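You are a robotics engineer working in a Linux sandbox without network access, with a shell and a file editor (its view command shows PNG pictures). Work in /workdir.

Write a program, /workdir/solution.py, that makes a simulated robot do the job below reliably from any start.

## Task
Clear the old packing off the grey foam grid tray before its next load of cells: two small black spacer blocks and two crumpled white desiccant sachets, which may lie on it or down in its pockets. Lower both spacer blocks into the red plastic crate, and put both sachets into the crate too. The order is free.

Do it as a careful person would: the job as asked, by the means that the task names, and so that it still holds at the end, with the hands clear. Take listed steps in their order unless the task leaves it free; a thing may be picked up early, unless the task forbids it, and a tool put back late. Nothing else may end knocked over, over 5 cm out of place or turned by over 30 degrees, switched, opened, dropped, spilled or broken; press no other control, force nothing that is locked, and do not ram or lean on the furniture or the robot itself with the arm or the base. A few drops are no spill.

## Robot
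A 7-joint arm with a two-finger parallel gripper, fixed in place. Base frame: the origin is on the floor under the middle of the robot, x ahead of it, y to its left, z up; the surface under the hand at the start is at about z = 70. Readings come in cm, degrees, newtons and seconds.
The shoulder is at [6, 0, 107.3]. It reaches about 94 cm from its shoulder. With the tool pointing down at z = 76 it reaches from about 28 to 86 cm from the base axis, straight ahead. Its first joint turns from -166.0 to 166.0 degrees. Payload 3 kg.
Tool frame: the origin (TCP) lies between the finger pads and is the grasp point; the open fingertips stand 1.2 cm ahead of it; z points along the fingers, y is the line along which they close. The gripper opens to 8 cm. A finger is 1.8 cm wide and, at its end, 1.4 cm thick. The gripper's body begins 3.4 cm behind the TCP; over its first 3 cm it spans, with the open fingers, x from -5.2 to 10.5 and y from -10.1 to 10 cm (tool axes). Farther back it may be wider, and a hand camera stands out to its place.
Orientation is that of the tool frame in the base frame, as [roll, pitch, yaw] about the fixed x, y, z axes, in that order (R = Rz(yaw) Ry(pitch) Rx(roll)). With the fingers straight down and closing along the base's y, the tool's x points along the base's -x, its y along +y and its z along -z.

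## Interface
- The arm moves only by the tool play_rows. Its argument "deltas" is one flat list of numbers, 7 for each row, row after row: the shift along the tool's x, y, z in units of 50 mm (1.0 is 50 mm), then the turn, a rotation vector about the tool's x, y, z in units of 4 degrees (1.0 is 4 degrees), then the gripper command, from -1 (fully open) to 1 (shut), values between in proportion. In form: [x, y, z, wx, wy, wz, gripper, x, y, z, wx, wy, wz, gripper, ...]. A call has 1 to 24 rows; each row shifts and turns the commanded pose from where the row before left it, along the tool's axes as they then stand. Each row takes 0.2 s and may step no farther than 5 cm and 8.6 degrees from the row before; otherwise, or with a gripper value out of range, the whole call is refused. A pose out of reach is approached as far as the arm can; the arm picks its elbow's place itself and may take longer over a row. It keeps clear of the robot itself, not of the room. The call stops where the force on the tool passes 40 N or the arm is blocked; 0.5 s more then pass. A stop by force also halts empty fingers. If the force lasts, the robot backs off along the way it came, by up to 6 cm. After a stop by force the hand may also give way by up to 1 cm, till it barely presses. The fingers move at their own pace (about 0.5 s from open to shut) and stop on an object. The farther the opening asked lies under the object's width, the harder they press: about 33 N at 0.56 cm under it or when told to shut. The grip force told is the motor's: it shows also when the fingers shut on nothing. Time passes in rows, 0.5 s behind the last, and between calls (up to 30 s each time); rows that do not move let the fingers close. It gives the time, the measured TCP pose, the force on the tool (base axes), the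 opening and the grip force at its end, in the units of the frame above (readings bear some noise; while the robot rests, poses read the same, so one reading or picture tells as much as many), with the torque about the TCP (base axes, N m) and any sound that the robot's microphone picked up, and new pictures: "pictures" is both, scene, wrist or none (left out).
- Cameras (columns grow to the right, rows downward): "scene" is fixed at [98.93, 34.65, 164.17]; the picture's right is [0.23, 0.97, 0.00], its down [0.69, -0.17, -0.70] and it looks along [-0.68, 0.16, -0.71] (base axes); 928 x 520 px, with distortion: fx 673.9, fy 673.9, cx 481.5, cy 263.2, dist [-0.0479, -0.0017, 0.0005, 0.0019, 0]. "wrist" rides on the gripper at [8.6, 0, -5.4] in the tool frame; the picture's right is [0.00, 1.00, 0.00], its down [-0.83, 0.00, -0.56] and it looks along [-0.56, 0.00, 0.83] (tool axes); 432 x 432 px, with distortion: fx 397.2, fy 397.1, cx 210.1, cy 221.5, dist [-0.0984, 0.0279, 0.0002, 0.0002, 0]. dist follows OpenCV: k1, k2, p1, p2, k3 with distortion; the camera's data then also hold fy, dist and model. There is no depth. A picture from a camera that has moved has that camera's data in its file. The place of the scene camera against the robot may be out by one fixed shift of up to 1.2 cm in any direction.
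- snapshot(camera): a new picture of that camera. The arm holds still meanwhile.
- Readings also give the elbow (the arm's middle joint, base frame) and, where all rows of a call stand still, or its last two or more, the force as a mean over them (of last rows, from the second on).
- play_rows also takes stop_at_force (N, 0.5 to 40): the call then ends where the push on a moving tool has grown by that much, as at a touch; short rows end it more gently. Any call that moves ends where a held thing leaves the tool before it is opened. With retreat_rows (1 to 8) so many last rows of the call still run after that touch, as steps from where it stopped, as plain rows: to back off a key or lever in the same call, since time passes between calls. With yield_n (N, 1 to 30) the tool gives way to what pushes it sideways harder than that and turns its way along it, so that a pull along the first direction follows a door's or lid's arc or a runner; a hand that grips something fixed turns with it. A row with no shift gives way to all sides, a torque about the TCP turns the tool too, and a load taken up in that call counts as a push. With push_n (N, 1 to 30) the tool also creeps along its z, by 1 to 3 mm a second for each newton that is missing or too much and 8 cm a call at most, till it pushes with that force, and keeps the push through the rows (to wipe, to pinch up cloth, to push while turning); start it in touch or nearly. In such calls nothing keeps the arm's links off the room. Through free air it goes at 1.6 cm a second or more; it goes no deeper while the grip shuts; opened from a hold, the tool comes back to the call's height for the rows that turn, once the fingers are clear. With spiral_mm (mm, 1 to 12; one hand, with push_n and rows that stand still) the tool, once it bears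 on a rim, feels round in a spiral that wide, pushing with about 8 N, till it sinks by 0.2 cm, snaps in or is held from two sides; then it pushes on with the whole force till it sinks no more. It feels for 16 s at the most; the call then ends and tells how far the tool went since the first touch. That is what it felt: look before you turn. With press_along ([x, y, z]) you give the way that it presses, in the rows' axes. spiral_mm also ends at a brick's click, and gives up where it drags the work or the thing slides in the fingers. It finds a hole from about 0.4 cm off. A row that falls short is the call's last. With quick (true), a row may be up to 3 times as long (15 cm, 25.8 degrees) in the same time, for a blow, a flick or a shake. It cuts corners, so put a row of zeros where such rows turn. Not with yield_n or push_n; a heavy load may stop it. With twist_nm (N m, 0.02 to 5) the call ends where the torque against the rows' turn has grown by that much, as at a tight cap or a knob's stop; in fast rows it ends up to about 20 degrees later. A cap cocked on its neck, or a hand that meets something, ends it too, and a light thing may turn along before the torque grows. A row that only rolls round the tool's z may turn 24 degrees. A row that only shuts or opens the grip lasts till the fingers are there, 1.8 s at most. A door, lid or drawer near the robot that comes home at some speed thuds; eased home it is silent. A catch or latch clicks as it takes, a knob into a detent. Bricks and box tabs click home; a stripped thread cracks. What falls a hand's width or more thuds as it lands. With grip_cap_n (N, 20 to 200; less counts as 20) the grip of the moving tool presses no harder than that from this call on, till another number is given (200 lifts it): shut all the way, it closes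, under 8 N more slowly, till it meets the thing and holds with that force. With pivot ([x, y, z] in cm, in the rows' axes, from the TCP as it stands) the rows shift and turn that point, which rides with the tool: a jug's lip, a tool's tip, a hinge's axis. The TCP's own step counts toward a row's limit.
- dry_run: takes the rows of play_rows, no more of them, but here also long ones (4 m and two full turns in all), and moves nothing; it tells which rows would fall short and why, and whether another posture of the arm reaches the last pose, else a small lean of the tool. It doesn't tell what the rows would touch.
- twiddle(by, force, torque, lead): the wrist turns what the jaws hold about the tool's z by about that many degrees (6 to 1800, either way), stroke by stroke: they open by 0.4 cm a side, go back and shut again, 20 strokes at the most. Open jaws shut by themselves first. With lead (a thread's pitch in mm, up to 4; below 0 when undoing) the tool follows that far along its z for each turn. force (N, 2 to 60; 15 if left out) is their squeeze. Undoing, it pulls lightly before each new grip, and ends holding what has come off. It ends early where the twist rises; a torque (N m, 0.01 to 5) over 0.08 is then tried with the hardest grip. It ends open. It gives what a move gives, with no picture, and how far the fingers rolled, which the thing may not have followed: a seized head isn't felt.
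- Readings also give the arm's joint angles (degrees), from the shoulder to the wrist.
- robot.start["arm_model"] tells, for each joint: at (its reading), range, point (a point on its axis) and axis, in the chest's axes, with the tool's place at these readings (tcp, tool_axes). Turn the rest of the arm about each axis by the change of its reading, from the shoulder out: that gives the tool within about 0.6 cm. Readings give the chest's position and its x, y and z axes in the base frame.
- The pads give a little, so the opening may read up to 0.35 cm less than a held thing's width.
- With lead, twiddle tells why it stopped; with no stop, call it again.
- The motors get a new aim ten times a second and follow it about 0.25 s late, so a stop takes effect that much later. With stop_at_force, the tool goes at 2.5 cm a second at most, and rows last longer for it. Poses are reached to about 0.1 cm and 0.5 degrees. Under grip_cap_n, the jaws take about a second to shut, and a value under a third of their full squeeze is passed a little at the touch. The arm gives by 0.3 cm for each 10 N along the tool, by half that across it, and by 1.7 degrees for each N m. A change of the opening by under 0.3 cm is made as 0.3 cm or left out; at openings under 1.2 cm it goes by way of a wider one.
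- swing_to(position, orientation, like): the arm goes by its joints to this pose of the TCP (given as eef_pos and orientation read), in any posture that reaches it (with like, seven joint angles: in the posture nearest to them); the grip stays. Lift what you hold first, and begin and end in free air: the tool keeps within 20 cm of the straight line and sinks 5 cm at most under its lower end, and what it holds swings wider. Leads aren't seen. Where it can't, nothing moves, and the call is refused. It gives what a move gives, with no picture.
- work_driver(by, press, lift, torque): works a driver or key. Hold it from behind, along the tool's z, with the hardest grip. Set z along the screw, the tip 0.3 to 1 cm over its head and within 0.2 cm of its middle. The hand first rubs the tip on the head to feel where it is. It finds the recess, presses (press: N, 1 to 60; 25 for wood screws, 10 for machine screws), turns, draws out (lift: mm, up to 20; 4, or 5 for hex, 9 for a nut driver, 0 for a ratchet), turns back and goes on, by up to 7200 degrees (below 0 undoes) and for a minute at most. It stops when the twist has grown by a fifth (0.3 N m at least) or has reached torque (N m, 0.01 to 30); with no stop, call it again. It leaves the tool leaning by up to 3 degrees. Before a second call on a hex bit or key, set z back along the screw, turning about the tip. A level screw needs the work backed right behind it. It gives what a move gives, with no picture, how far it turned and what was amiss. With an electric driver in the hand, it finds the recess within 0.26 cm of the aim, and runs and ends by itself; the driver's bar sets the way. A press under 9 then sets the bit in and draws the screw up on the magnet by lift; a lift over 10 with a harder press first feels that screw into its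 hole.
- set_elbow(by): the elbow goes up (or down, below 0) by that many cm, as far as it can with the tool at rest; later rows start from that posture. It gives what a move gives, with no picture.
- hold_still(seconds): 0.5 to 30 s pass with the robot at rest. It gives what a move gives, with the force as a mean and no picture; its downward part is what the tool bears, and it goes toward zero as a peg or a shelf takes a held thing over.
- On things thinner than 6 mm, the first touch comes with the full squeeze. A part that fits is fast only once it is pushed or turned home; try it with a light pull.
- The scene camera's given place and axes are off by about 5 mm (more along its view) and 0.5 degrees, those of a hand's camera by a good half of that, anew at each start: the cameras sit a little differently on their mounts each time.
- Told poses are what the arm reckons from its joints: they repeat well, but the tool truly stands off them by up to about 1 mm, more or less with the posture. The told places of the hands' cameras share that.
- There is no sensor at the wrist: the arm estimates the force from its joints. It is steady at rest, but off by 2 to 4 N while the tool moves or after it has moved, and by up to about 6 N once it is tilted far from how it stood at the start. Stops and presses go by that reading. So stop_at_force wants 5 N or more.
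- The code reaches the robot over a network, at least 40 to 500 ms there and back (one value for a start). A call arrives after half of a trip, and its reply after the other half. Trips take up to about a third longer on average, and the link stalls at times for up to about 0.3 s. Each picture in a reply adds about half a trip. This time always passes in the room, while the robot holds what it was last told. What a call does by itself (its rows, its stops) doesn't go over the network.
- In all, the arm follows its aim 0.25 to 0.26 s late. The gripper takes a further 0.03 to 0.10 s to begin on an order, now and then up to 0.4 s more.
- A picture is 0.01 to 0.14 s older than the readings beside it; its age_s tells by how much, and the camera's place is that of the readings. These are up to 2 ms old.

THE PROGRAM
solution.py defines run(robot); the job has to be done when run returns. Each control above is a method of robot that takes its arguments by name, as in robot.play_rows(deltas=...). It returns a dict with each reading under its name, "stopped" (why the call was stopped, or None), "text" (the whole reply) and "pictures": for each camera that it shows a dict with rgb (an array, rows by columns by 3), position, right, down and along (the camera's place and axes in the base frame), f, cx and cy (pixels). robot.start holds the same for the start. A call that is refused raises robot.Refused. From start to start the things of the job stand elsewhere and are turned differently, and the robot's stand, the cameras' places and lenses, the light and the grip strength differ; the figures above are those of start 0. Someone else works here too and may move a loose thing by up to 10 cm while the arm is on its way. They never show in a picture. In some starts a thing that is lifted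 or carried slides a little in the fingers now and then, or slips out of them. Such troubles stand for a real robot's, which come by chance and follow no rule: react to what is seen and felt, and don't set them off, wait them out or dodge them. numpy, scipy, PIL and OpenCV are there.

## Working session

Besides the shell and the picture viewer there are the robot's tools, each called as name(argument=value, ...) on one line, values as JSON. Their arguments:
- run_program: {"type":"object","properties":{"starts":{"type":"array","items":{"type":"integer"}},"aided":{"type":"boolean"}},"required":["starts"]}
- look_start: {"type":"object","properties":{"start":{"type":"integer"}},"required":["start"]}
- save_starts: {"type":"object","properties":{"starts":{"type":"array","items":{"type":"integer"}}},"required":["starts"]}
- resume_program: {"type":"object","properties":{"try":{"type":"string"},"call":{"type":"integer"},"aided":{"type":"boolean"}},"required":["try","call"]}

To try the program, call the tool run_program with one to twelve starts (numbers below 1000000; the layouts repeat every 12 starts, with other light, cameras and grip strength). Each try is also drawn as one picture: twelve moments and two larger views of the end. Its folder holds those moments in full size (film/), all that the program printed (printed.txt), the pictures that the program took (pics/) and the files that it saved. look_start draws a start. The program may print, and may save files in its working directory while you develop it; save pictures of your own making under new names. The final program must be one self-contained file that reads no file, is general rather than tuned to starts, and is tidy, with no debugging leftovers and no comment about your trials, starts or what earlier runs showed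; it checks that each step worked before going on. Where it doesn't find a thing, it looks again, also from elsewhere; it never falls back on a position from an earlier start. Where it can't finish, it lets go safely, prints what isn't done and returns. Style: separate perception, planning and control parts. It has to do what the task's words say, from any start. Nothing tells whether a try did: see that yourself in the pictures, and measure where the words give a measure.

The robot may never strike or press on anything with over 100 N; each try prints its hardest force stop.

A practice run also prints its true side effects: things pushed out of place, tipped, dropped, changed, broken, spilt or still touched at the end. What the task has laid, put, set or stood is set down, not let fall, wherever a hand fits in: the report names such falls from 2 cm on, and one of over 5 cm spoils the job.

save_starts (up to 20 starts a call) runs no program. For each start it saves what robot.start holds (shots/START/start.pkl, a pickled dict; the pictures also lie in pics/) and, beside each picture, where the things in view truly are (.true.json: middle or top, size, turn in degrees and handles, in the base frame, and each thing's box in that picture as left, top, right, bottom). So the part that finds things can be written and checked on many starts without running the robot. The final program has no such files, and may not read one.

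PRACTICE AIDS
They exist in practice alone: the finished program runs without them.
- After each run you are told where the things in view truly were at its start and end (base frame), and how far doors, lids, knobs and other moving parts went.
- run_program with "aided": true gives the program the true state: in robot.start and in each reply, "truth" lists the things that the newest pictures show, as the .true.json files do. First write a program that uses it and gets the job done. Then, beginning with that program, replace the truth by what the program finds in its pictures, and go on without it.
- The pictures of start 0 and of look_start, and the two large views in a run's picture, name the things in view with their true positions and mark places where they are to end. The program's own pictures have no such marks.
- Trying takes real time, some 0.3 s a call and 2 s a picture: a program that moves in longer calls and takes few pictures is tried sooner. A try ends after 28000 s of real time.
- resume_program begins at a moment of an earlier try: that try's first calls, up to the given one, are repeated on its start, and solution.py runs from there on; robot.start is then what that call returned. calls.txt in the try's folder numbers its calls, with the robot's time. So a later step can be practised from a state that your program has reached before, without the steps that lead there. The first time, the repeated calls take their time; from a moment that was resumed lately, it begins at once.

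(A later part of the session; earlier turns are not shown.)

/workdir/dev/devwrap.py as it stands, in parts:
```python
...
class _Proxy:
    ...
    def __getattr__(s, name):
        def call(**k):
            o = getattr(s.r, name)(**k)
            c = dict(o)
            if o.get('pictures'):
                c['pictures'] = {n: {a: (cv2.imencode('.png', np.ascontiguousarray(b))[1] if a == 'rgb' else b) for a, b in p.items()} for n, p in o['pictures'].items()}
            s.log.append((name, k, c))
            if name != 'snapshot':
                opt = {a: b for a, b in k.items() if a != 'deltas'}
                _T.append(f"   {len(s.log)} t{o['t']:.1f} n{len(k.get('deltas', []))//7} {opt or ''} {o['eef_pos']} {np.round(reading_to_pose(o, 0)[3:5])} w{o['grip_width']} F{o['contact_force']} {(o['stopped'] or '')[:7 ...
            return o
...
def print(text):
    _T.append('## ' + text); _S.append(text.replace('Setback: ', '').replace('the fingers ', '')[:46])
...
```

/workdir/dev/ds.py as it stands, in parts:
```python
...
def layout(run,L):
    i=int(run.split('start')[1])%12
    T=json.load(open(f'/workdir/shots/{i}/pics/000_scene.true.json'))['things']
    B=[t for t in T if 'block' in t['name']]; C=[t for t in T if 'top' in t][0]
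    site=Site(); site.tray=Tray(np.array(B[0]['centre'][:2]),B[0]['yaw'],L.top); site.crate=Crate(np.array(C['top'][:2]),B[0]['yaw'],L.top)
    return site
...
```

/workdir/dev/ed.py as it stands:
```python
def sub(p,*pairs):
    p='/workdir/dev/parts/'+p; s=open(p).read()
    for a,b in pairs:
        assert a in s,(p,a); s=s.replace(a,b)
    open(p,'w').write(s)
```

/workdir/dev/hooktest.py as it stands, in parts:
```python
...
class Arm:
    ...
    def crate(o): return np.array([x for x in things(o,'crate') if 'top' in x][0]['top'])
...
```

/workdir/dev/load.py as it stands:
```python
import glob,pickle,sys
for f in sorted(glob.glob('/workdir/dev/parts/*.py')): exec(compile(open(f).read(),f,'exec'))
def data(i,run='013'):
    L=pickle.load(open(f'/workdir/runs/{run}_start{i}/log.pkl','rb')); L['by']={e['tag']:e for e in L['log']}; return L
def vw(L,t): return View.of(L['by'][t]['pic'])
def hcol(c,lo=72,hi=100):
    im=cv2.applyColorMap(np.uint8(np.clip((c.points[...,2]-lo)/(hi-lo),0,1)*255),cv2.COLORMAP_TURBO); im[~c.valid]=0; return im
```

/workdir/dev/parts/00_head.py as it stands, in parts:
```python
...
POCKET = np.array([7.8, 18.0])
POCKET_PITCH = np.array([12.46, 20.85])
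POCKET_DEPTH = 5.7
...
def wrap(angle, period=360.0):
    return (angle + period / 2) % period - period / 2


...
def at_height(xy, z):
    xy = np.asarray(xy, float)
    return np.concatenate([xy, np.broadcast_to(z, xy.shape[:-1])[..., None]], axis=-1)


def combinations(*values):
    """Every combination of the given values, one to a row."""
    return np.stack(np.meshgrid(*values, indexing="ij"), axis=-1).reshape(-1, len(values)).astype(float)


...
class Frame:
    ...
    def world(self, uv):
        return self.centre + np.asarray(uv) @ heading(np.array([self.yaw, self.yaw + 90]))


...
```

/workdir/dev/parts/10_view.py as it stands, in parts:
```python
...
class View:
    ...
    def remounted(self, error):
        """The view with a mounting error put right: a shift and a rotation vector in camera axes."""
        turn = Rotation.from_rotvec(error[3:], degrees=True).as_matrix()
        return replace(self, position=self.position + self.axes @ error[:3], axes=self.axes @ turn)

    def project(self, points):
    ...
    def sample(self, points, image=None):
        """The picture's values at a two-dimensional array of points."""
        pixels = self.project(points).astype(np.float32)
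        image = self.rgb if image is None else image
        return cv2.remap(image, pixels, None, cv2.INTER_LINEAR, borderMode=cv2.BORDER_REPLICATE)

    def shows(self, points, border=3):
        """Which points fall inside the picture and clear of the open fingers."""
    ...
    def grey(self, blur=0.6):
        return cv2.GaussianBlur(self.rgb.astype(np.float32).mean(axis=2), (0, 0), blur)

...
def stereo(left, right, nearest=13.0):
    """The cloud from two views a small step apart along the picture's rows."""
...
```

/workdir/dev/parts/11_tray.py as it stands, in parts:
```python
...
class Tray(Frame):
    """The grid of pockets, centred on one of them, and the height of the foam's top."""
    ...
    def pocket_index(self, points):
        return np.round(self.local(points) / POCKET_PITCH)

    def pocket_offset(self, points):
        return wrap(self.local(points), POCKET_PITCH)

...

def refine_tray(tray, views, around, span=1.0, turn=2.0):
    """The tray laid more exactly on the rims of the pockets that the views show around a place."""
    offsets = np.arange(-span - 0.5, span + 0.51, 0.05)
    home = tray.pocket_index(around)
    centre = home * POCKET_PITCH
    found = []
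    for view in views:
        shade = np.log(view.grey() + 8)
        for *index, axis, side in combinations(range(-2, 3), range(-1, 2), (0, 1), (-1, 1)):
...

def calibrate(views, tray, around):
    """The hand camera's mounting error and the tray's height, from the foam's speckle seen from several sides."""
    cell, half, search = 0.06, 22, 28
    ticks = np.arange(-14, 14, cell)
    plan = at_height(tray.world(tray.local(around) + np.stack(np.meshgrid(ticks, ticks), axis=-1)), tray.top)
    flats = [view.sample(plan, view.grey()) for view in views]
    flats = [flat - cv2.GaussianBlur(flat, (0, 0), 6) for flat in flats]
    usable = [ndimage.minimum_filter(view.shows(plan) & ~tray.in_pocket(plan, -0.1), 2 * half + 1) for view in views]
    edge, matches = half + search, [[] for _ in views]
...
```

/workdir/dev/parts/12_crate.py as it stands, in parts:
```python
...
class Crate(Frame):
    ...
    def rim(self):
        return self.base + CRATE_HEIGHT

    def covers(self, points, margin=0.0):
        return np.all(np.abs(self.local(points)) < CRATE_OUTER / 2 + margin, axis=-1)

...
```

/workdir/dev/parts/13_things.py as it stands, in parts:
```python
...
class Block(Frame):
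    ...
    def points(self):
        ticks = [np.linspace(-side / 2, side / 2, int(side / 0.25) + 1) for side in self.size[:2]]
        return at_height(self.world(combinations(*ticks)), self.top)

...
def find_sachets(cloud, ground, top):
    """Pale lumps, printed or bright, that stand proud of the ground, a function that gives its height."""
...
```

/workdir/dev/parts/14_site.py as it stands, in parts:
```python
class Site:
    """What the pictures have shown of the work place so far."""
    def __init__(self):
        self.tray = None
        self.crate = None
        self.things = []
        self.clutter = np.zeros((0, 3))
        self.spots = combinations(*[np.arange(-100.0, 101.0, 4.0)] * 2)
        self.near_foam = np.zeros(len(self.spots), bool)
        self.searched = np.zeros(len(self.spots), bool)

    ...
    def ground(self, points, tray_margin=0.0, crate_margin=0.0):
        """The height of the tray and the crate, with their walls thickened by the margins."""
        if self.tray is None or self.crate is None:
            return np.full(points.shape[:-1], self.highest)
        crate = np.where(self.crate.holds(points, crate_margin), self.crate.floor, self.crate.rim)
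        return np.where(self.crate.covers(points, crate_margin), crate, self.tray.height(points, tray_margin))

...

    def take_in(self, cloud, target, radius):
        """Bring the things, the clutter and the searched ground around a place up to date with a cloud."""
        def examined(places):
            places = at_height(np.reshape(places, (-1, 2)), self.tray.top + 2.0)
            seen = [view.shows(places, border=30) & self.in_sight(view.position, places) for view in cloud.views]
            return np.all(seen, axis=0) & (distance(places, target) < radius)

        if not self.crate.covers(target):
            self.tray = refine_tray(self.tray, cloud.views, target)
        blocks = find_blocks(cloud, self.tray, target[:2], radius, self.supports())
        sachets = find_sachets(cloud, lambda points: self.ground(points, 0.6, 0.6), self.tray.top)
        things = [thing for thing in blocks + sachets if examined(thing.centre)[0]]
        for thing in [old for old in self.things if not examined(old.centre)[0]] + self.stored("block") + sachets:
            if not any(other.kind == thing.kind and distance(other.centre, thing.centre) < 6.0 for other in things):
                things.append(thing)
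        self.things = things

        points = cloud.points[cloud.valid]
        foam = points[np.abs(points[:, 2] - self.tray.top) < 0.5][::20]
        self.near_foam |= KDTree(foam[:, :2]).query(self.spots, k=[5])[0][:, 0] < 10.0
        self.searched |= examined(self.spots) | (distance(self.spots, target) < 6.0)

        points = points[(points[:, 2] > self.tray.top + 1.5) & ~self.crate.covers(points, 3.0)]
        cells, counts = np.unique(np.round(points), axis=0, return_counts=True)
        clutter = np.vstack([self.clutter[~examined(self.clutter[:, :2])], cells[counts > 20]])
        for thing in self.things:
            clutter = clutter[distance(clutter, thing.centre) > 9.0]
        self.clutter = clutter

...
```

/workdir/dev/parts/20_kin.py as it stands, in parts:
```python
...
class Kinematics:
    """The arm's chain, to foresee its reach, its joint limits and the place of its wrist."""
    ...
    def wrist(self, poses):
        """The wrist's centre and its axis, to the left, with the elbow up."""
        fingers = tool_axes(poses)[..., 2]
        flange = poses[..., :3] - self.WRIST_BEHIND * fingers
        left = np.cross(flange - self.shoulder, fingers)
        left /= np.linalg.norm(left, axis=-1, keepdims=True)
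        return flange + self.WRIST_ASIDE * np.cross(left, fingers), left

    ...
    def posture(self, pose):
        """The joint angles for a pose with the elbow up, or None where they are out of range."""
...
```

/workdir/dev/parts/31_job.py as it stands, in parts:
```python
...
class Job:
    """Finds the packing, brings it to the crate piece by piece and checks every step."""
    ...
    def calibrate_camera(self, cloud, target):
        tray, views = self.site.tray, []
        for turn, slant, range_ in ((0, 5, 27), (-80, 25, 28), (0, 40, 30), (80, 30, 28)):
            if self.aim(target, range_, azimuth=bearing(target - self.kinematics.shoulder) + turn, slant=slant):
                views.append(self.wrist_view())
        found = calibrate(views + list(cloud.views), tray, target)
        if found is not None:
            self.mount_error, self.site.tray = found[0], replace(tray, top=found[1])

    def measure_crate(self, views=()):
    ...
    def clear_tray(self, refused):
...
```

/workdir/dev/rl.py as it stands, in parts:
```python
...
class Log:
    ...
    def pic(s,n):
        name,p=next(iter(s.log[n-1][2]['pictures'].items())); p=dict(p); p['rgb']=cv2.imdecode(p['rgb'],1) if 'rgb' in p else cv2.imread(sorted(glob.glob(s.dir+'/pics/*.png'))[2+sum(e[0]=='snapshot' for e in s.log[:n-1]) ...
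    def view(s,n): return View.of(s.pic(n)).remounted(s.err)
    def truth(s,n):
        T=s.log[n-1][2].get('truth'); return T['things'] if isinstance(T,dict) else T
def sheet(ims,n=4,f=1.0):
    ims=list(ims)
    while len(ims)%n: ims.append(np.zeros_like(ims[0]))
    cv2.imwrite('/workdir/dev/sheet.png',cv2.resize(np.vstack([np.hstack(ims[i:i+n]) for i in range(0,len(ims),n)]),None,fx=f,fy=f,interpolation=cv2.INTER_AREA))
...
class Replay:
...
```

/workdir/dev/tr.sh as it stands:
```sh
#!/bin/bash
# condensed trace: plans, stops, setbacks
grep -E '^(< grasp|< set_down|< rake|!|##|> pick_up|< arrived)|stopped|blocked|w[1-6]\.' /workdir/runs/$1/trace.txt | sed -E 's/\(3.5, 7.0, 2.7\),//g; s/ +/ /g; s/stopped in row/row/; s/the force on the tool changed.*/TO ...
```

```bash
cd /workdir; mkdir -p dev/bak; cp -r dev/parts dev/bak/parts_022; grep -B12 -A3 -E 'shut to 0|not where' runs/022_start23/trace.txt | grep -v '^##' | sed -E 's/\(3.5, 7.0, 2.7\),//g; s/take_in = None//' | cut -c1-200; echo ======; grep -B9 -A12 -E '! pick_up: the fingers shut' runs/022_start30/trace.txt | sed -E 's/\(3.5, 7.0, 2.7\),//g; s/take_in = None//' | cut -c1-170; dev/tr.sh 022_start26 | tail -7
```

```text
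> search()
   33 t47.0 n1  [33.25, 18.1, 112.84] [ 94. -25.] w8.0 F[0.0, 0.6, -0.2] 
   34 t49.6 n0 {'position': [38.9600623660181, -21.474440970797435, 112.83820601209504], 'orientation': [-179.99999999999997, -24.3, -86.00000000000001], 'like': [-25.113595347919414, -36.865017195598
   36 t50.6 n2  [33.21, -21.92, 112.77] [ 94. -24.] w8.0 F[0.0, 1.2, -1.1] 
<  [Block([ 40.7 -31.8],0,74.2,0.78),Block([ 27.8 -16.2],0,(2.7, 7.0, 3.5),74.2,0.55),Sachet([ 34.  -16.5],84,top 85.9),Block([40.7  9.9],0,74.2,0.78),Sachet([33.8 23.2],79,top 87.1)] clutter 10
< search = True 
> pick_up(Block([ 27.8 -16.2],0,(2.7, 7.0, 3.5),74.2,0.55))
   38 t57.2 n1  [33.26, -21.92, 112.8] [ 94. -24.] w8.0 F[0.1, 1.3, -1.0] 
   39 t59.6 n0 {'position': [34.239753319445214, -17.528645811291106, 104.13688156341766], 'orientation': [180.0, 0.7000000000000074, -29.823505095853985], 'like': [-31.827586226382095, -37.2202433394
   40 t61.0 n4  [34.16, -17.46, 91.78] [150.   1.] w8.0 F[-0.9, -1.1, -0.2] 
   42 t62.0 n2  [32.11, -21.09, 91.81] [150.   1.] w8.0 F[-0.2, 0.9, -0.9] 
<  [Sachet([ 34.8 -17.1],105,top 85.3),Block([ 40.7 -31.8],0,74.2,0.78),Block([40.7  9.9],0,74.2,0.78),Sachet([33.8 23.2],79,top 87.1)] clutter 10
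! pick_up: a block is not where it was seen
> pick_up(Block([ 40.7 -31.8],0,74.2,0.78))
   44 t66.4 n4  [32.2, -21.04, 104.1] [150.   1.] w8.0 F[-0.7, 1.2, -1.0] 
   45 t68.0 n0 {'position': [41.32385838688873, -29.569736165648727, 104.13688156341766], 'orientation': [180.0, -24.29999999999999, -44.81599446553556], 'like': [-39.9603038969926, -21.79530971492393
--
   92 t161.0 n1  [64.22, -9.99, 114.12] [-179.  -29.] w7.95 F[0.9, 0.9, -1.3] 
   93 t167.2 n0 {'position': [32.773168984844474, -18.1855049851251, 105.2713294032844], 'orientation': [180.0, -24.3, 90.07295313522617], 'like': [-44.09979826494531, -28.76527004536691, 0.0, 148.733
   94 t168.2 n2  [32.79, -18.2, 100.48] [-90. -24.] w7.95 F[1.0, 0.1, -0.8] 
   96 t169.2 n2  [36.88, -18.15, 100.43] [-90. -24.] w7.95 F[-0.2, -0.9, -0.6] 
<  [Sachet([ 33.9 -16.2],95,top 85.6),Block([76.9  6.5],0,81.1,0.81),Block([63.5 -7.1],2,81.1,0.71),Sachet([33.8 23.2],79,top 87.1)] clutter 10
< grasp = Plan([ 34.1 -18.6  81.6 -85.    0.    0. ],8.0,z 104.1) 
   98 t172.1 n1  [36.79, -18.24, 104.1] [-90. -24.] w7.95 F[0.3, -0.7, -0.4] 
   99 t173.3 n0 {'position': [34.12543644002059, -18.558235952457437, 104.13688156341766], 'orientation': [180.0, 0.0, 95.02035016851256], 'like': [-33.42845369263885, -36.68997946870234, 0.0, 157.734
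   100 t175.7 n9  [34.12, -18.57, 87.66] [-85.  -0.] w7.95 F[1.4, 0.5, -0.4] 
< print_match = 0.59 
   102 t179.1 n13 {'stop_at_force': 12} [34.09, -18.54, 81.87] [-85.   0.] w7.95 F[1.3, 1.8, 1.2] stopped in row 13: the force on the tool changed by as much as was ask
   103 t184.0 n12  [34.2, -19.06, 82.37] [-85.   0.] w0.0 F[-3.6, -13.9, 8.9] 
! pick_up: the fingers shut to 0.0 cm on a sachet
   104 t185.2 n3  [34.09, -18.52, 88.59] [-85.   0.] w0.0 F[1.2, 0.7, -0.8] 
   105 t186.8 n3  [34.09, -18.52, 88.59] [-85.  -0.] w7.97 F[0.9, 1.0, -0.8] 
> pick_up(Sachet([ 33.9 -16.2],95,top 85.6))
======
   124 t261.0 n2  [7.35, 41.53, 102.67] [-38. -19.] w7.96 F[-2.1, -0.3, -0.4] 
<  [Sachet([ 9.2 37.1],136,top 87.2),Block([39.5 48.5],44,81.3,0.74),Block([59.  48.7],44,81.3,0.68),Sachet([55.4 38.9],107,top 89.8)] clutter 13
< grasp = Plan([  9.1  37.   83.2 136.1   0.    0. ],8.0,z 104.3) 
   126 t265.2 n1  [7.29, 41.48, 104.27] [-38. -19.] w7.96 F[-1.4, 0.5, -1.1] 
   127 t270.0 n0 {'position': [9.055159902682478, 36.9852802089837, 104.26814650431669], 'orientation': [180.0, 0.0, -43.91108491006683], 'like': [85.27485588241748, -29.
   128 t272.6 n8  [9.04, 36.97, 89.23] [136.   0.] w7.96 F[-0.2, 0.2, -0.9] 
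< print_match = 0.67 
   130 t276.8 n13 {'stop_at_force': 12} [9.02, 37.0, 83.15] [136.  -0.] w7.96 F[-0.3, 1.0, -1.0] 
   131 t280.8 n12  [9.04, 36.93, 83.1] [136.  -0.] w0.0 F[1.8, -0.9, 1.0] 
! pick_up: the fingers shut to 0.0 cm on a sachet
## Setback: the fingers shut to 0.0 cm on a sachet
   132 t282.4 n3  [9.01, 36.89, 89.01] [136.  -0.] w0.0 F[0.1, 0.9, 0.0] 
   133 t284.3 n3  [9.01, 36.92, 88.99] [136.  -0.] w7.97 F[-1.2, 1.6, -0.5] 
> pick_up(Sachet([ 9.2 37.1],136,top 87.2))
   134 t286.1 n4  [9.09, 36.9, 104.28] [136.  -0.] w7.97 F[-0.7, 1.0, -0.9] 
   135 t287.7 n0 {'position': [9.751327371504935, 39.4068680929516, 104.26814650431669], 'orientation': [180.0, -24.3, -41.73910598958708], 'like': [92.43846381317347, -1
   136 t288.8 n1  [9.76, 39.41, 102.34] [138. -25.] w7.97 F[-0.6, 2.0, -0.5] 
   138 t290.7 n2  [7.09, 36.34, 102.32] [138. -24.] w7.97 F[-0.2, 2.1, 0.3] 
<  [Sachet([ 5.7 40.1],122,top 87.3),Block([39.5 48.5],44,81.3,0.74),Block([59.  48.7],44,81.3,0.68),Sachet([55.4 38.9],107,top 89.8)] clutter 8
< grasp = Plan([  5.6  40.1  83.3 122.4   0.    0. ],8.0,z 104.3) 
   140 t294.9 n1  [7.1, 36.32, 104.3] [138. -24.] w7.97 F[0.2, 1.7, -0.1] 
   141 t296.4 n0 {'position': [5.597769107973634, 40.100291354211336, 104.26814650431669], 'orientation': [180.0, 0.0, -57.5877140173041], 'like': [90.56361720630937, -23
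 152 t278.6 n12 [40.64, 22.57, 81.97] [-51. -0.] w4.92 
< set_down = Plan([56. 62.5 85.9 44.7 6. 0. ],8.0,z 103.4) 
 153 t280.9 n6 [40.7, 22.58, 103.37] [-51. -0.] w4.88 
 154 t285.7 n20 [55.98, 62.48, 103.34] [45. 6.] w4.77 
 157 t292.0 n17 {6} [55.91, 62.58, 85.96] [45. 6.] w4.77 row 14: TOUCH
< arrived_in_crate = True 
## Done: both spacer blocks and both sachets are in the crate.
```

```bash
cd /workdir; sed -i "s/if a != 'deltas'}/if a not in ('deltas','position','orientation','like')}/" dev/devwrap.py; sed -i -E "s/\{'position.*\]\} \[/swing [/" runs/02*/trace.txt; grep -n "40 N" runs/022_start23/trace.txt | cut -c1-200; cat > dev/t13.py <<'E'
exec(open('/workdir/dev/rl.py').read())
ims=[]
for r,n,m in (('022_start30',123,129),('022_start30',137,143),('022_start23',95,101)):
    L=Log(r); a,b=L.view(n),L.view(n+2); c=stereo(a,b)
    ims+= [a.rgb[...,::-1],b.rgb[...,::-1],hcol(c,76,90),L.view(m).rgb[...,::-1] if L.log[m-1][0]=='snapshot' else a.rgb*0]
sheet(ims,4,0.8)
E
python dev/t13.py; grep -A16 '^   105 ' runs/022_start23/trace.txt | cut -c1-170
```

```text
86:   78 t134.7 n18 {'stop_at_force': 7} [40.56, 9.88, 76.67] [180.   0.] w7.95 F[-0.5, 0.4, 1.2] stopped in row 18: the force on the tool passed its limit at 40 N (the
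   105 t186.8 n3  [34.09, -18.52, 88.59] [-85.  -0.] w7.97 F[0.9, 1.0, -0.8] 
> pick_up(Sachet([ 33.9 -16.2],95,top 85.6))
   106 t188.2 n4  [34.09, -18.5, 104.13] [-85.   0.] w7.97 F[-0.5, 0.5, -1.2] 
   107 t189.3 n0 swing [31.77, -17.3, 104.14] [-90. -24.] w7.97 F[0.2, -1.3, -0.9] 
   108 t190.1 n1  [31.86, -17.31, 100.7] [-90. -24.] w7.97 F[0.0, 1.0, -0.3] 
   110 t191.1 n2  [35.98, -17.19, 100.74] [-90. -24.] w7.97 F[-0.1, -0.5, -0.9] 
< take_in = None [Sachet([ 34.  -15.7],88,top 85.7),Block([76.9  6.5],0,(3.5, 7.0, 2.7),81.1,0.81),Block([63.5 -7.1],2,(3.5, 7.0, 2.7),81.1,0.71),Sachet([33.8 23.2],79,to
< grasp = Plan([ 34.2 -15.7  81.7 -91.5 -15.    0. ],8.0,z 104.1) 
   112 t194.3 n1  [35.93, -17.26, 104.12] [-90. -24.] w7.97 F[0.5, -0.7, -1.9] 
   113 t195.4 n0 swing [34.21, -15.67, 104.15] [-91. -15.] w7.97 F[0.9, 0.8, -1.3] 
   114 t197.7 n9  [34.15, -15.71, 87.84] [-91. -15.] w7.97 F[0.1, 0.1, -0.9] 
   115 t200.9 n13 {'stop_at_force': 12} [34.16, -15.68, 81.85] [-92. -15.] w7.97 F[-0.7, -1.3, 0.8] 
   116 t204.2 n12  [34.16, -15.71, 82.06] [-92. -14.] w4.53 F[-0.9, 1.0, 7.3] 
> set_down()
< set_down = Plan([ 72.4 -11.2  88.3 -90.    0.    0. ],8.0,z 105.7) 
   117 t206.6 n6  [34.03, -15.93, 105.4] [-92. -15.] w4.4 F[0.8, -1.0, -2.5] 
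   118 t210.1 n15  [72.4, -11.16, 105.8] [-90.  -0.] w4.4 F[-0.7, 0.5, -0.8] 
```

View /workdir/dev/sheet.png

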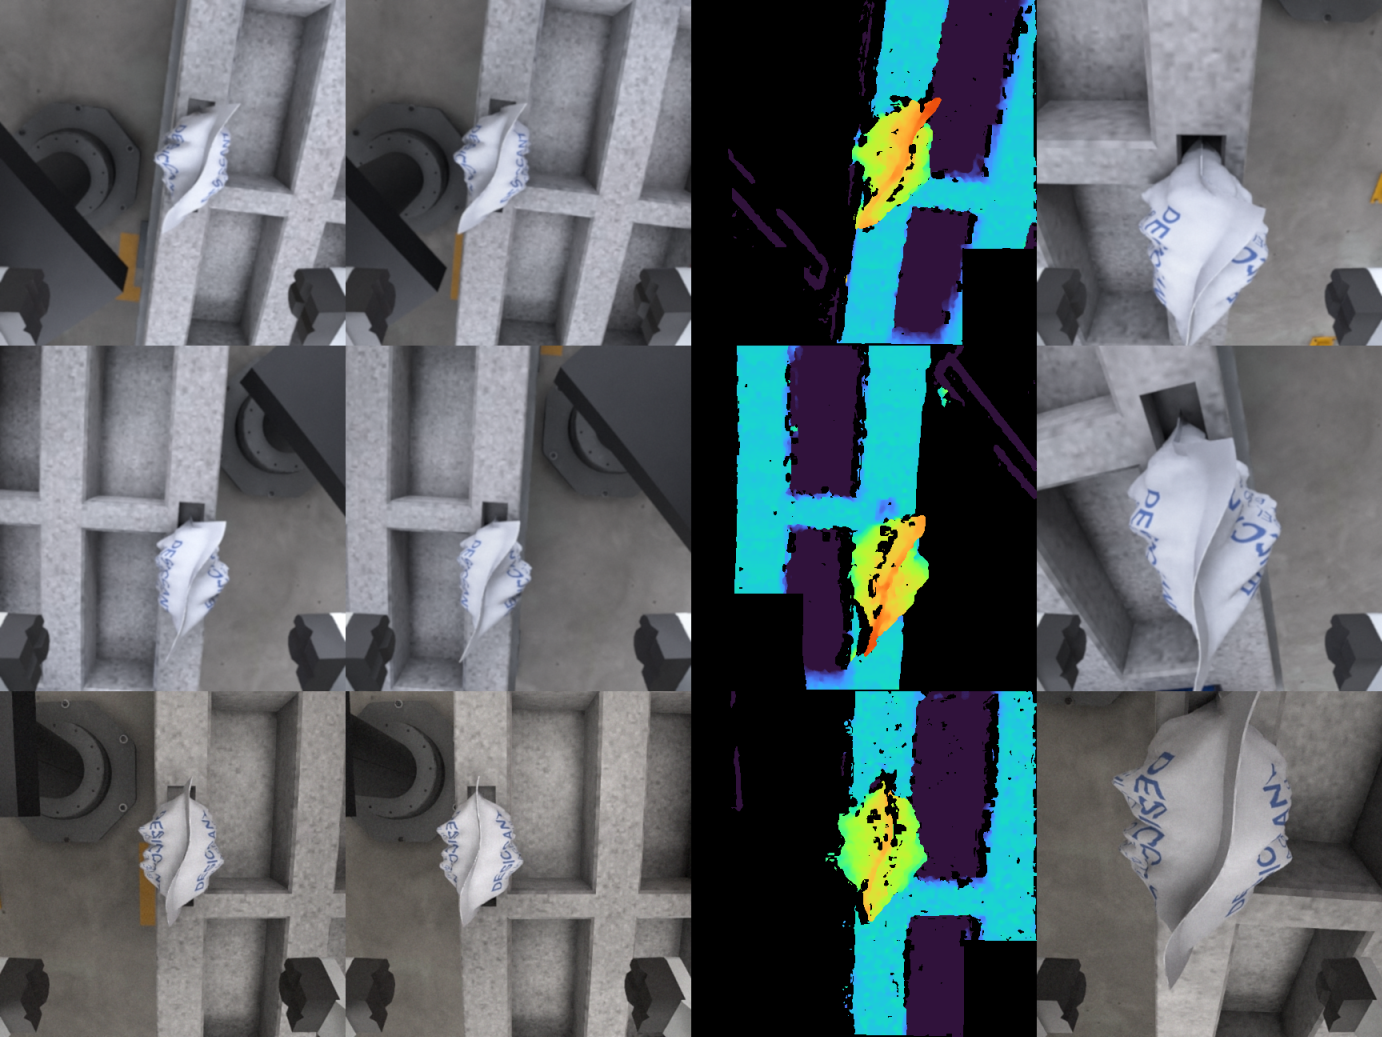

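```bash
cd /workdir; cat > dev/t13.py <<'E'
exec(open('/workdir/dev/ds.py').read())
L=Log('022_start30'); site=layout('022_start30',L)
V=[L.view(123),L.view(125)]; c=stereo(*V)
site.tray=refine_tray(site.tray,V,np.array([6,40.])); print(site.tray)
for s in find_sachets(c,lambda p: site.ground(p,.6,.6),site.tray.top):
    print(s.centre,s.yaw,s.top,len(s.points),np.percentile(s.points[:,2],[2,10,50,90]))
print(V[0].position,V[1].position,L.log[122][2].keys(), [L.pic(n).get('age_s') for n in (123,125)])
K=Kinematics(L.start); K.limits[3,1]=180
for r in (26,28,30,32,34):
    p=np.array([6+r,0,81.7,0,0,0]); print(r,K.posture(p),np.linalg.norm(K.wrist(p)[0]-K.shoulder))
E
python dev/t13.py; grep -B3 -A3 '^   124 ' runs/022_start30/trace.txt | cut -c1-220; grep 'take_in' runs/022_start30/trace.txt | grep -o 'Sachet(\[ *[0-9]\.[^)]*)' | uniq;  dev/tr.sh 022_start26 | tail -16 | head -9; dev/tr.sh 022_start30 | grep -A6 'pick_up(Sachet' | cut -c1-100
```

```text
Tray(centre=array([-3. , 40.8]), yaw=np.float64(44.21260910315666), top=80.07)
[ 6.1 39.9] 126.80404057861236 87.44731161781664 9724 [81.3 82.6 84.2 85.9]
[ -0.2  41.9 110.4] [  2.3  45.2 110.3] dict_keys(['stopped', 'text', 'taken', 'pictures']) [0.035, 0.049]
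26 [  0.   -6.4   0.  179.9   0.2   6.5  -0.2] 17.884350701101784
28 [  0.   -4.    0.  176.5   0.2   7.5  -0.2] 19.815398053029366
30 [  0.   -1.7   0.  173.1   0.2   8.7  -0.2] 21.758906222510358
32 [  0.    0.5   0.  169.7   0.2   9.9  -0.2] 23.71181140275875
34 [  0.    2.6   0.  166.2   0.1  11.2  -0.2] 25.671969149249144
   120 t254.7 n1  [55.93, 43.25, 114.2] [-45. -29.] w7.96 F[-0.3, -1.3, -1.3] 
   121 t257.9 n0 swing [4.67, 38.25, 105.35] [-38. -19.] w7.96 F[-0.8, -0.2, -1.3] 
   122 t259.1 n1  [4.8, 38.2, 102.67] [-38. -19.] w7.96 F[-0.3, 0.6, -1.4] 
   124 t261.0 n2  [7.35, 41.53, 102.67] [-38. -19.] w7.96 F[-2.1, -0.3, -0.4] 
< take_in = None [Sachet([ 9.2 37.1],136,top 87.2),Block([39.5 48.5],44,(3.5, 7.0, 2.7),81.3,0.74),Block([59.  48.7],44,(3.5, 7.0, 2.7),81.3,0.68),Sachet([55.4 38.9],107,top 89.8)] clutter 13
< grasp = Plan([  9.1  37.   83.2 136.1   0.    0. ],8.0,z 104.3) 
   126 t265.2 n1  [7.29, 41.48, 104.27] [-38. -19.] w7.96 F[-1.4, 0.5, -1.1] 
Sachet([ 6.3 39.6],125,top 87.5)
Sachet([ 9.2 37.1],136,top 87.2)
Sachet([ 5.7 40.1],122,top 87.3)
 128 t231.8 n12 [12.82, 50.33, 83.79] [124. 0.] w3.96 
< set_down = Plan([ 51.6 55. 87.2 224.7 0. 0. ],8.0,z 104.8) 
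 129 t234.0 n6 [12.91, 50.31, 104.64] [124. 0.] w3.89 
 130 t238.4 n19 [51.62, 54.97, 104.7] [-136. 0.] w3.81 
 132 t241.3 n10 [51.56, 55.07, 90.72] [-135. -0.] w2.55 
 133 t242.8 n17 {6} [51.64, 55.11, 90.21] [-135. -0.] w2.41 row 4: TOUCH
< arrived_in_crate = True 
> pick_up(Sachet([41.2 22.1],131,top 85.7))
< grasp = Plan([ 40.7 22.5 81.9 -50.6 0. 0. ],8.0,z 104.2) 
> pick_up(Sachet([34.6 11.3],128,top 86.3))
< grasp = Plan([ 31.4 13.9 81.5 -23.8 -15. 0. ],8.0,z 104.3) 
 106 t220.4 n12 {12} [31.48, 14.0, 81.91] [-24. -15.] w7.96 row 12: TOUCH
 107 t224.5 n12 [31.53, 13.9, 82.29] [-24. -14.] w3.61 
< set_down = Plan([ 53. 42.3 89.7 -45.3 0. 0. ],8.0,z 107.3) 
 108 t227.5 n7 [31.66, 13.85, 106.86] [-24. -15.] w3.56 
 111 t234.5 n10 [52.93, 42.3, 93.28] [-45. -0.] w3.58 
--
> pick_up(Sachet([ 6.3 39.6],125,top 87.5))
< grasp = Plan([ 9.1 37. 83.2 136.1 0. 0. ],8.0,z 104.3) 
! pick_up: the fingers shut to 0.0 cm on a sachet
## Setback: the fingers shut to 0.0 cm on a sachet
> pick_up(Sachet([ 9.2 37.1],136,top 87.2))
< grasp = Plan([ 5.6 40.1 83.3 122.4 0. 0. ],8.0,z 104.3) 
 145 t307.5 n12 [5.6, 40.25, 83.65] [122. 0.] w3.68 
< set_down = Plan([ 42.5 58.2 89.1 134.7 0. 0. ],8.0,z 106.7) 
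 146 t310.2 n6 [5.63, 40.27, 106.38] [122. 0.] w3.65 
< arrived_in_crate = True 
## Done: both spacer blocks and both sachets are in the crate.
```

```bash
cd /workdir; cat > dev/t18.py <<'E'
exec(open('/workdir/dev/ds.py').read())
np.set_printoptions(precision=2)
for run in sys.argv[1:]:
    R=Replay(run); truth=layout(run,R.L).tray; job=Job(R); out=[]
    f=Site.take_in
    def g(s,cloud,target,radius):
        before=s.tray; f(s,cloud,target,radius)
        if not s.crate.covers(target):
            p=truth.world(truth.pocket_index(target)*POCKET_PITCH); e=s.tray.pocket_offset(p)
            out.append(f"{R.n}:{e[0]:.1f},{e[1]:.1f},{wrap(s.tray.yaw-truth.yaw,180):.1f}")
            pickle.dump((before,cloud.views,target,truth),open(f'/tmp/rt_{run}_{R.n}.pkl','wb'))
    Site.take_in=g
    try: job.clear_tray(R.Refused)
    except End as e: out.append(f'END {e}')
    Site.take_in=f
    print(run,' '.join(out),flush=True)
E
(OMP_NUM_THREADS=1 python dev/t18.py 022_start{30,20,21,22,23,24} &  OMP_NUM_THREADS=1 python dev/t18.py 022_start{25,26,27,28,29,31}; wait) | grep ^022
```

```text
022_start25 5:0.3,-0.1,0.2 27:-0.0,0.1,0.2 32:-0.1,-0.0,-0.2 37:-0.1,0.2,-0.8 43:0.1,0.1,-0.0 67:0.1,0.0,0.0 91:0.1,-0.0,-0.1 115:0.2,-0.0,-0.1
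022_start30 5:0.3,0.2,-0.4 27:0.2,0.2,-0.5 32:0.1,0.3,0.1 37:0.1,0.2,0.3 43:-0.0,0.2,2.4 67:-1.2,0.7,8.2 78:-0.5,0.2,10.4 101:2.1,1.3,7.2 125:-5.3,0.7,3.3 139:-5.9,1.4,4.6
022_start26 5:0.1,0.4,0.4 27:0.3,0.2,-0.0 32:0.4,0.7,1.9 37:1.4,0.3,-0.3 42:1.0,0.1,-0.2 48:0.4,0.1,-0.4 72:0.2,0.2,-0.3 83:-0.1,0.2,-0.5 99:0.1,-0.0,1.8 122:0.2,0.3,-0.2 146:0.3,-0.1,-0.4
022_start20 5:0.0,0.2,0.7 27:0.0,0.2,0.4 32:0.2,0.1,-0.1 37:0.0,0.2,-0.4 43:-0.1,0.2,2.5 67:1.3,-0.0,1.1 78:0.3,0.2,1.1 94:0.3,-0.1,1.2 118:-0.1,-0.1,-1.3 142:0.3,0.7,1.8
022_start21 5:-0.2,0.2,-0.1 27:0.0,0.1,0.6 32:0.1,0.0,-0.5 37:0.1,0.0,-0.4 43:0.2,0.1,-0.3 67:0.2,0.2,0.3 91:0.3,0.3,0.8 115:-0.0,0.0,-0.5
022_start27 5:0.2,0.4,0.1 27:0.2,0.1,-0.0 32:0.3,0.1,-0.2 37:0.2,0.1,-0.2 43:0.2,0.2,-0.3 67:0.2,0.2,-0.4 77:0.2,1.2,-0.4 102:0.2,0.1,-0.2 128:-0.1,-0.1,-1.0
022_start22 5:0.6,0.5,-0.2 27:0.1,0.2,-0.1 32:0.0,-0.1,-0.8 37:0.2,0.0,-0.4 43:0.5,0.1,-0.1 67:0.3,0.2,-0.4 81:0.3,0.1,-0.1 87:0.3,0.2,-0.3 111:0.4,0.0,0.1 135:0.2,-0.1,-0.4
022_start28 5:0.1,0.1,0.2 27:0.0,0.1,0.3 32:-0.1,0.1,0.2 37:0.0,0.1,-0.1 43:0.1,0.1,0.0 67:0.2,0.1,0.0 81:0.0,-0.0,-0.5 87:0.2,0.2,0.2 116:0.1,0.1,-0.2 140:0.0,0.1,-0.2
022_start29 5:-0.1,0.2,-0.1 27:-0.1,0.1,-0.6 32:-0.1,0.1,-0.4 37:-0.1,0.0,-0.5 43:0.1,0.0,-2.1 67:1.9,0.3,-1.1 91:-0.2,-0.1,-1.0 115:-0.0,0.1,0.3
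022_start23 5:0.1,0.7,0.8 27:0.0,0.3,0.6 32:0.2,0.3,0.1 37:0.0,0.2,0.2 43:0.4,1.2,0.2 49:0.2,0.3,-0.4 73:0.1,0.2,0.1 97:0.3,0.1,0.2 111:0.3,0.0,0.2 134:0.2,0.0,0.1
022_start31 5:0.1,0.6,0.1 27:-0.0,0.1,0.1 32:-0.0,0.2,0.5 37:-0.0,0.1,-0.3 43:0.1,0.1,-0.1 68:0.1,0.1,-0.2 92:-0.3,0.0,-0.7 116:0.1,-0.0,-0.1
022_start24 5:0.4,0.3,0.2 27:0.2,0.1,0.1 32:0.3,0.1,0.0 37:0.3,0.1,-0.0 42:0.0,-0.0,-0.5 48:0.2,0.1,0.1 72:0.1,0.1,-0.0 96:0.2,0.0,-0.0 122:0.2,0.2,0.9
```

```bash
cd /workdir; cat > dev/t19.py <<'E'
exec(open('/workdir/dev/ds.py').read())
def rims(tray,views,around,span=1.0):
    offsets = np.arange(-span - 0.5, span + 0.51, 0.05); home = tray.pocket_index(around); found=[]
    for vi,view in enumerate(views):
        shade = np.log(view.grey() + 8)
        for *index, axis, side in combinations(range(-2, 3), range(-1, 2), (0, 1), (-1, 1)):
            normal = np.eye(2)[int(axis)] * side; tangent = np.abs(normal[::-1])
            for part in (-0.22, 0.22):
                middle = (home + index) * POCKET_PITCH + normal * (POCKET / 2 + 0.15) + tangent * POCKET * part
                run = np.linspace(-0.2, 0.2, 24)[:, None, None] * tangent * POCKET
                points = at_height(tray.world(middle + run + offsets[:, None] * normal), tray.top)
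                if not view.shows(points).all(): continue
                slope = np.median(ndimage.gaussian_filter1d(view.sample(points, shade), 1.5, order=1), axis=0)
                peak = 10 + np.argmax(slope[10:-10])
                if slope[peak] > 0.012: found.append((vi,points[:,peak],offsets[peak]))
    return found
ims=[]
for r,n in (('30',43),('29',43),('27',77),('23',43),('26',32),('20',43),('26',99),('20',142)):
    before,V,target,truth=pickle.load(open(f'/tmp/rt_022_start{r}_{n}.pkl','rb'))
    im=V[0].rgb[...,::-1].copy()
    for vi,p,o in rims(truth,V,target):
        if vi==0: cv2.polylines(im,[V[0].project(p).astype(np.int32)],False,(0,255,0) if abs(o)<0.4 else (0,0,255),2)
    ims.append(im)
sheet(ims,4,0.8)
E
python dev/t19.py
```

```text
(no output)
```

View /workdir/dev/sheet.png

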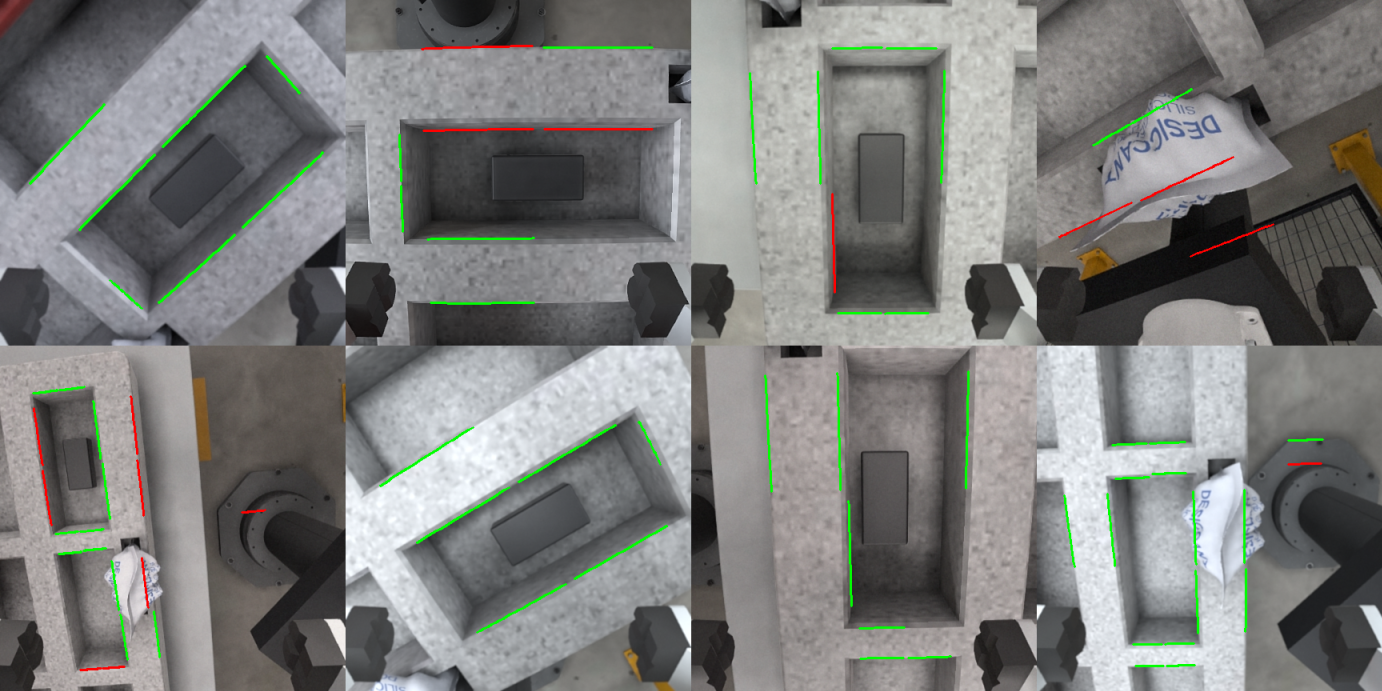

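```bash
cd /workdir; python - <<'E'
exec(open('dev/ed.py').read())
s=open('dev/parts/11_tray.py').read()
a=s.index('def refine_tray('); b=s.index('def calibrate(')
s=s[:a]+'''def find_rims(tray, views, around):
    """Points on the pockets' rims around a place, as rows of x, y and the tray's axis that crosses the rim."""
    offsets = np.arange(-1.4, 1.41, 0.05)
    home, rims = tray.pocket_index(around), []
    for view in views:
        shade = np.log(view.grey() + 8)
        for *index, axis, side, part in combinations(range(-2, 3), range(-1, 2), (0, 1), (-1, 1), (-0.22, 0.22)):
            normal = np.eye(2)[int(axis)] * side
            tangent = np.abs(normal[::-1]) * POCKET
            middle = (home + index) * POCKET_PITCH + normal * POCKET_MOUTH / 2 + tangent * part
            run = np.linspace(-0.2, 0.2, 24)[:, None, None] * tangent
            points = at_height(tray.world(middle + run + offsets[:, None] * normal), tray.top)
            if view.shows(points).all():
                slope = np.median(ndimage.gaussian_filter1d(view.sample(points, shade), 1.5, order=1), axis=0)
                peak = 10 + np.argmax(slope[10:-10])
                if slope[peak] > 0.012:
                    rims.append([*points[:, peak, :2].mean(axis=0), axis])
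    return np.reshape(rims, (-1, 3))


def fit_tray(tray, rims):
    """The tray laid more exactly on points of its pockets' rims."""
    if len(rims) < 8:
        return tray
    anchor = tray.pocket_index(rims.mean(axis=0)) * POCKET_PITCH

    def moved(step):
        return Tray(tray.world(anchor + step[:2]), tray.yaw + step[2], tray.top)

    def misfit(step):
        gaps = np.abs(moved(step).pocket_offset(rims)) - POCKET_MOUTH / 2
        return np.r_[np.where(rims[:, 2] == 0, gaps[:, 0], gaps[:, 1]), 0.05 * step]

    step = np.zeros(3)
    for scale in (0.5, 0.15):
        step = optimize.least_squares(misfit, step, loss="cauchy", f_scale=scale).x
    return moved(step)


'''+s[b:]
s=s.rstrip('\n')+'\n\n\n'
open('dev/parts/11_tray.py','w').write(s)
sub('00_head.py',('POCKET_PITCH =','POCKET_MOUTH = np.array([8.1, 18.3])\nPOCKET_PITCH ='))
sub('14_site.py',
('''        self.things = []
''','''        self.rims = np.zeros((0, 3))
        self.things = []
'''),
('''    def take_in(''','''    def refine_tray(self, views, around):
        """Fit the tray to all the rims seen so far, with those in these views."""
        rims = find_rims(self.tray, views, around)
        self.rims = np.vstack([self.rims, rims[~self.crate.covers(rims, 4.0)]])
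        self.tray = fit_tray(self.tray, self.rims)

    def take_in('''),
('self.tray = refine_tray(self.tray, cloud.views, target)','self.refine_tray(cloud.views, target)'))
sub('31_job.py',
('''            self.mount_error, self.site.tray = found[0], replace(tray, top=found[1])
''','''            self.mount_error, self.site.tray, self.site.rims = found[0], replace(tray, top=found[1]), np.zeros((0, 3))
            self.site.refine_tray([view.remounted(self.mount_error) for view in views + list(cloud.views)], target)
'''))
E
cat > dev/t20.py <<'E'
exec(open('/workdir/dev/ds.py').read())
for i in range(20,32):
    run=f'022_start{i}'; L=Log(run); site=layout(run,L); out=[]
    fs=sorted(glob.glob(f'/tmp/rt_{run}_*.pkl'),key=lambda f:int(f.split('_')[-1][:-4]))
    for k,f in enumerate(fs[1:]):
        before,V,target,truth=pickle.load(open(f,'rb'))
        if k==0:
            site.tray=before; site.refine_tray([L.view(n) for n in range(1,20) if L.log[n-1][0]=='snapshot'][:6],target)
        site.refine_tray(V,target)
        p=truth.world(truth.pocket_index(target)*POCKET_PITCH); e=site.tray.pocket_offset(p)
        out.append(f"{e[0]:.2f},{e[1]:.2f},{wrap(site.tray.yaw-truth.yaw,180):.1f}".replace('0.','.'))
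    print(i,' '.join(out),len(site.rims))
E
python dev/t20.py
```

```text
20 .01,.15,.3 .13,.21,.3 -.02,.16,.2 -.01,.17,.2 .11,.16,.2 .11,.15,.2 .11,.14,.1 .15,.17,.1 .05,.19,.2 402
21 .18,.04,.2 .07,.12,.3 .22,.05,.2 .21,.05,.1 .12,.05,.1 .17,.08,.1 .16,.06,.0 367
22 .25,.16,.3 .22,.17,.1 .18,.15,.0 .24,.14,-.1 .22,.14,-.1 .24,.13,-.1 .25,.13,-.1 .29,.09,-.1 .21,.08,-.1 428
23 .05,.29,.5 .18,.27,.3 .08,.26,.3 .09,.32,.2 -.00,.27,.3 .16,.26,.2 .13,.25,.1 .18,.23,.0 .20,.22,.0 394
24 .11,.07,.1 .14,.07,-.0 .16,.07,-.0 .11,.06,-.1 .13,.08,-.0 .15,.08,-.0 .14,.07,-.0 .12,.07,-.0 349
25 .01,.11,.3 .09,.16,.2 -.07,.10,.2 -.11,.10,.2 .03,.10,.2 .02,.10,.1 .08,.09,.1 360
26 .30,.16,-.0 .36,.16,-.1 .33,.22,-.0 .24,.22,.1 .28,.21,.1 .32,.21,.0 .30,.21,.0 .29,.20,-.0 .28,.20,-.0 .31,.18,-.0 384
27 .16,.15,.1 .17,.15,.0 .19,.14,-.0 .19,.14,-.0 .20,.14,-.0 .19,.15,-.0 .20,.14,-.0 .16,.13,-.1 360
28 .01,.03,.4 -.10,.11,.3 .08,.09,.2 .08,.05,.2 -.01,.06,.1 -.00,.05,.1 .01,.06,.1 .04,.06,.1 .08,.07,.1 408
29 -.03,.03,-.6 .12,.05,-.5 -.16,.05,-.4 -.15,.05,-.3 .11,.05,-.4 -.19,.01,-.2 .00,.00,-.3 375
30 .06,.22,.1 .19,.24,-.2 .08,.23,-.2 .08,.23,-.2 .17,.23,-.1 .18,.23,-.1 .14,.20,-.2 .04,.19,-.1 .10,.19,-.1 384
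31 .00,.06,.3 -.01,.08,.1 -.04,.09,.0 -.03,.09,-.0 -.03,.08,-.0 -.04,.08,-.0 .00,.08,-.1 369
```

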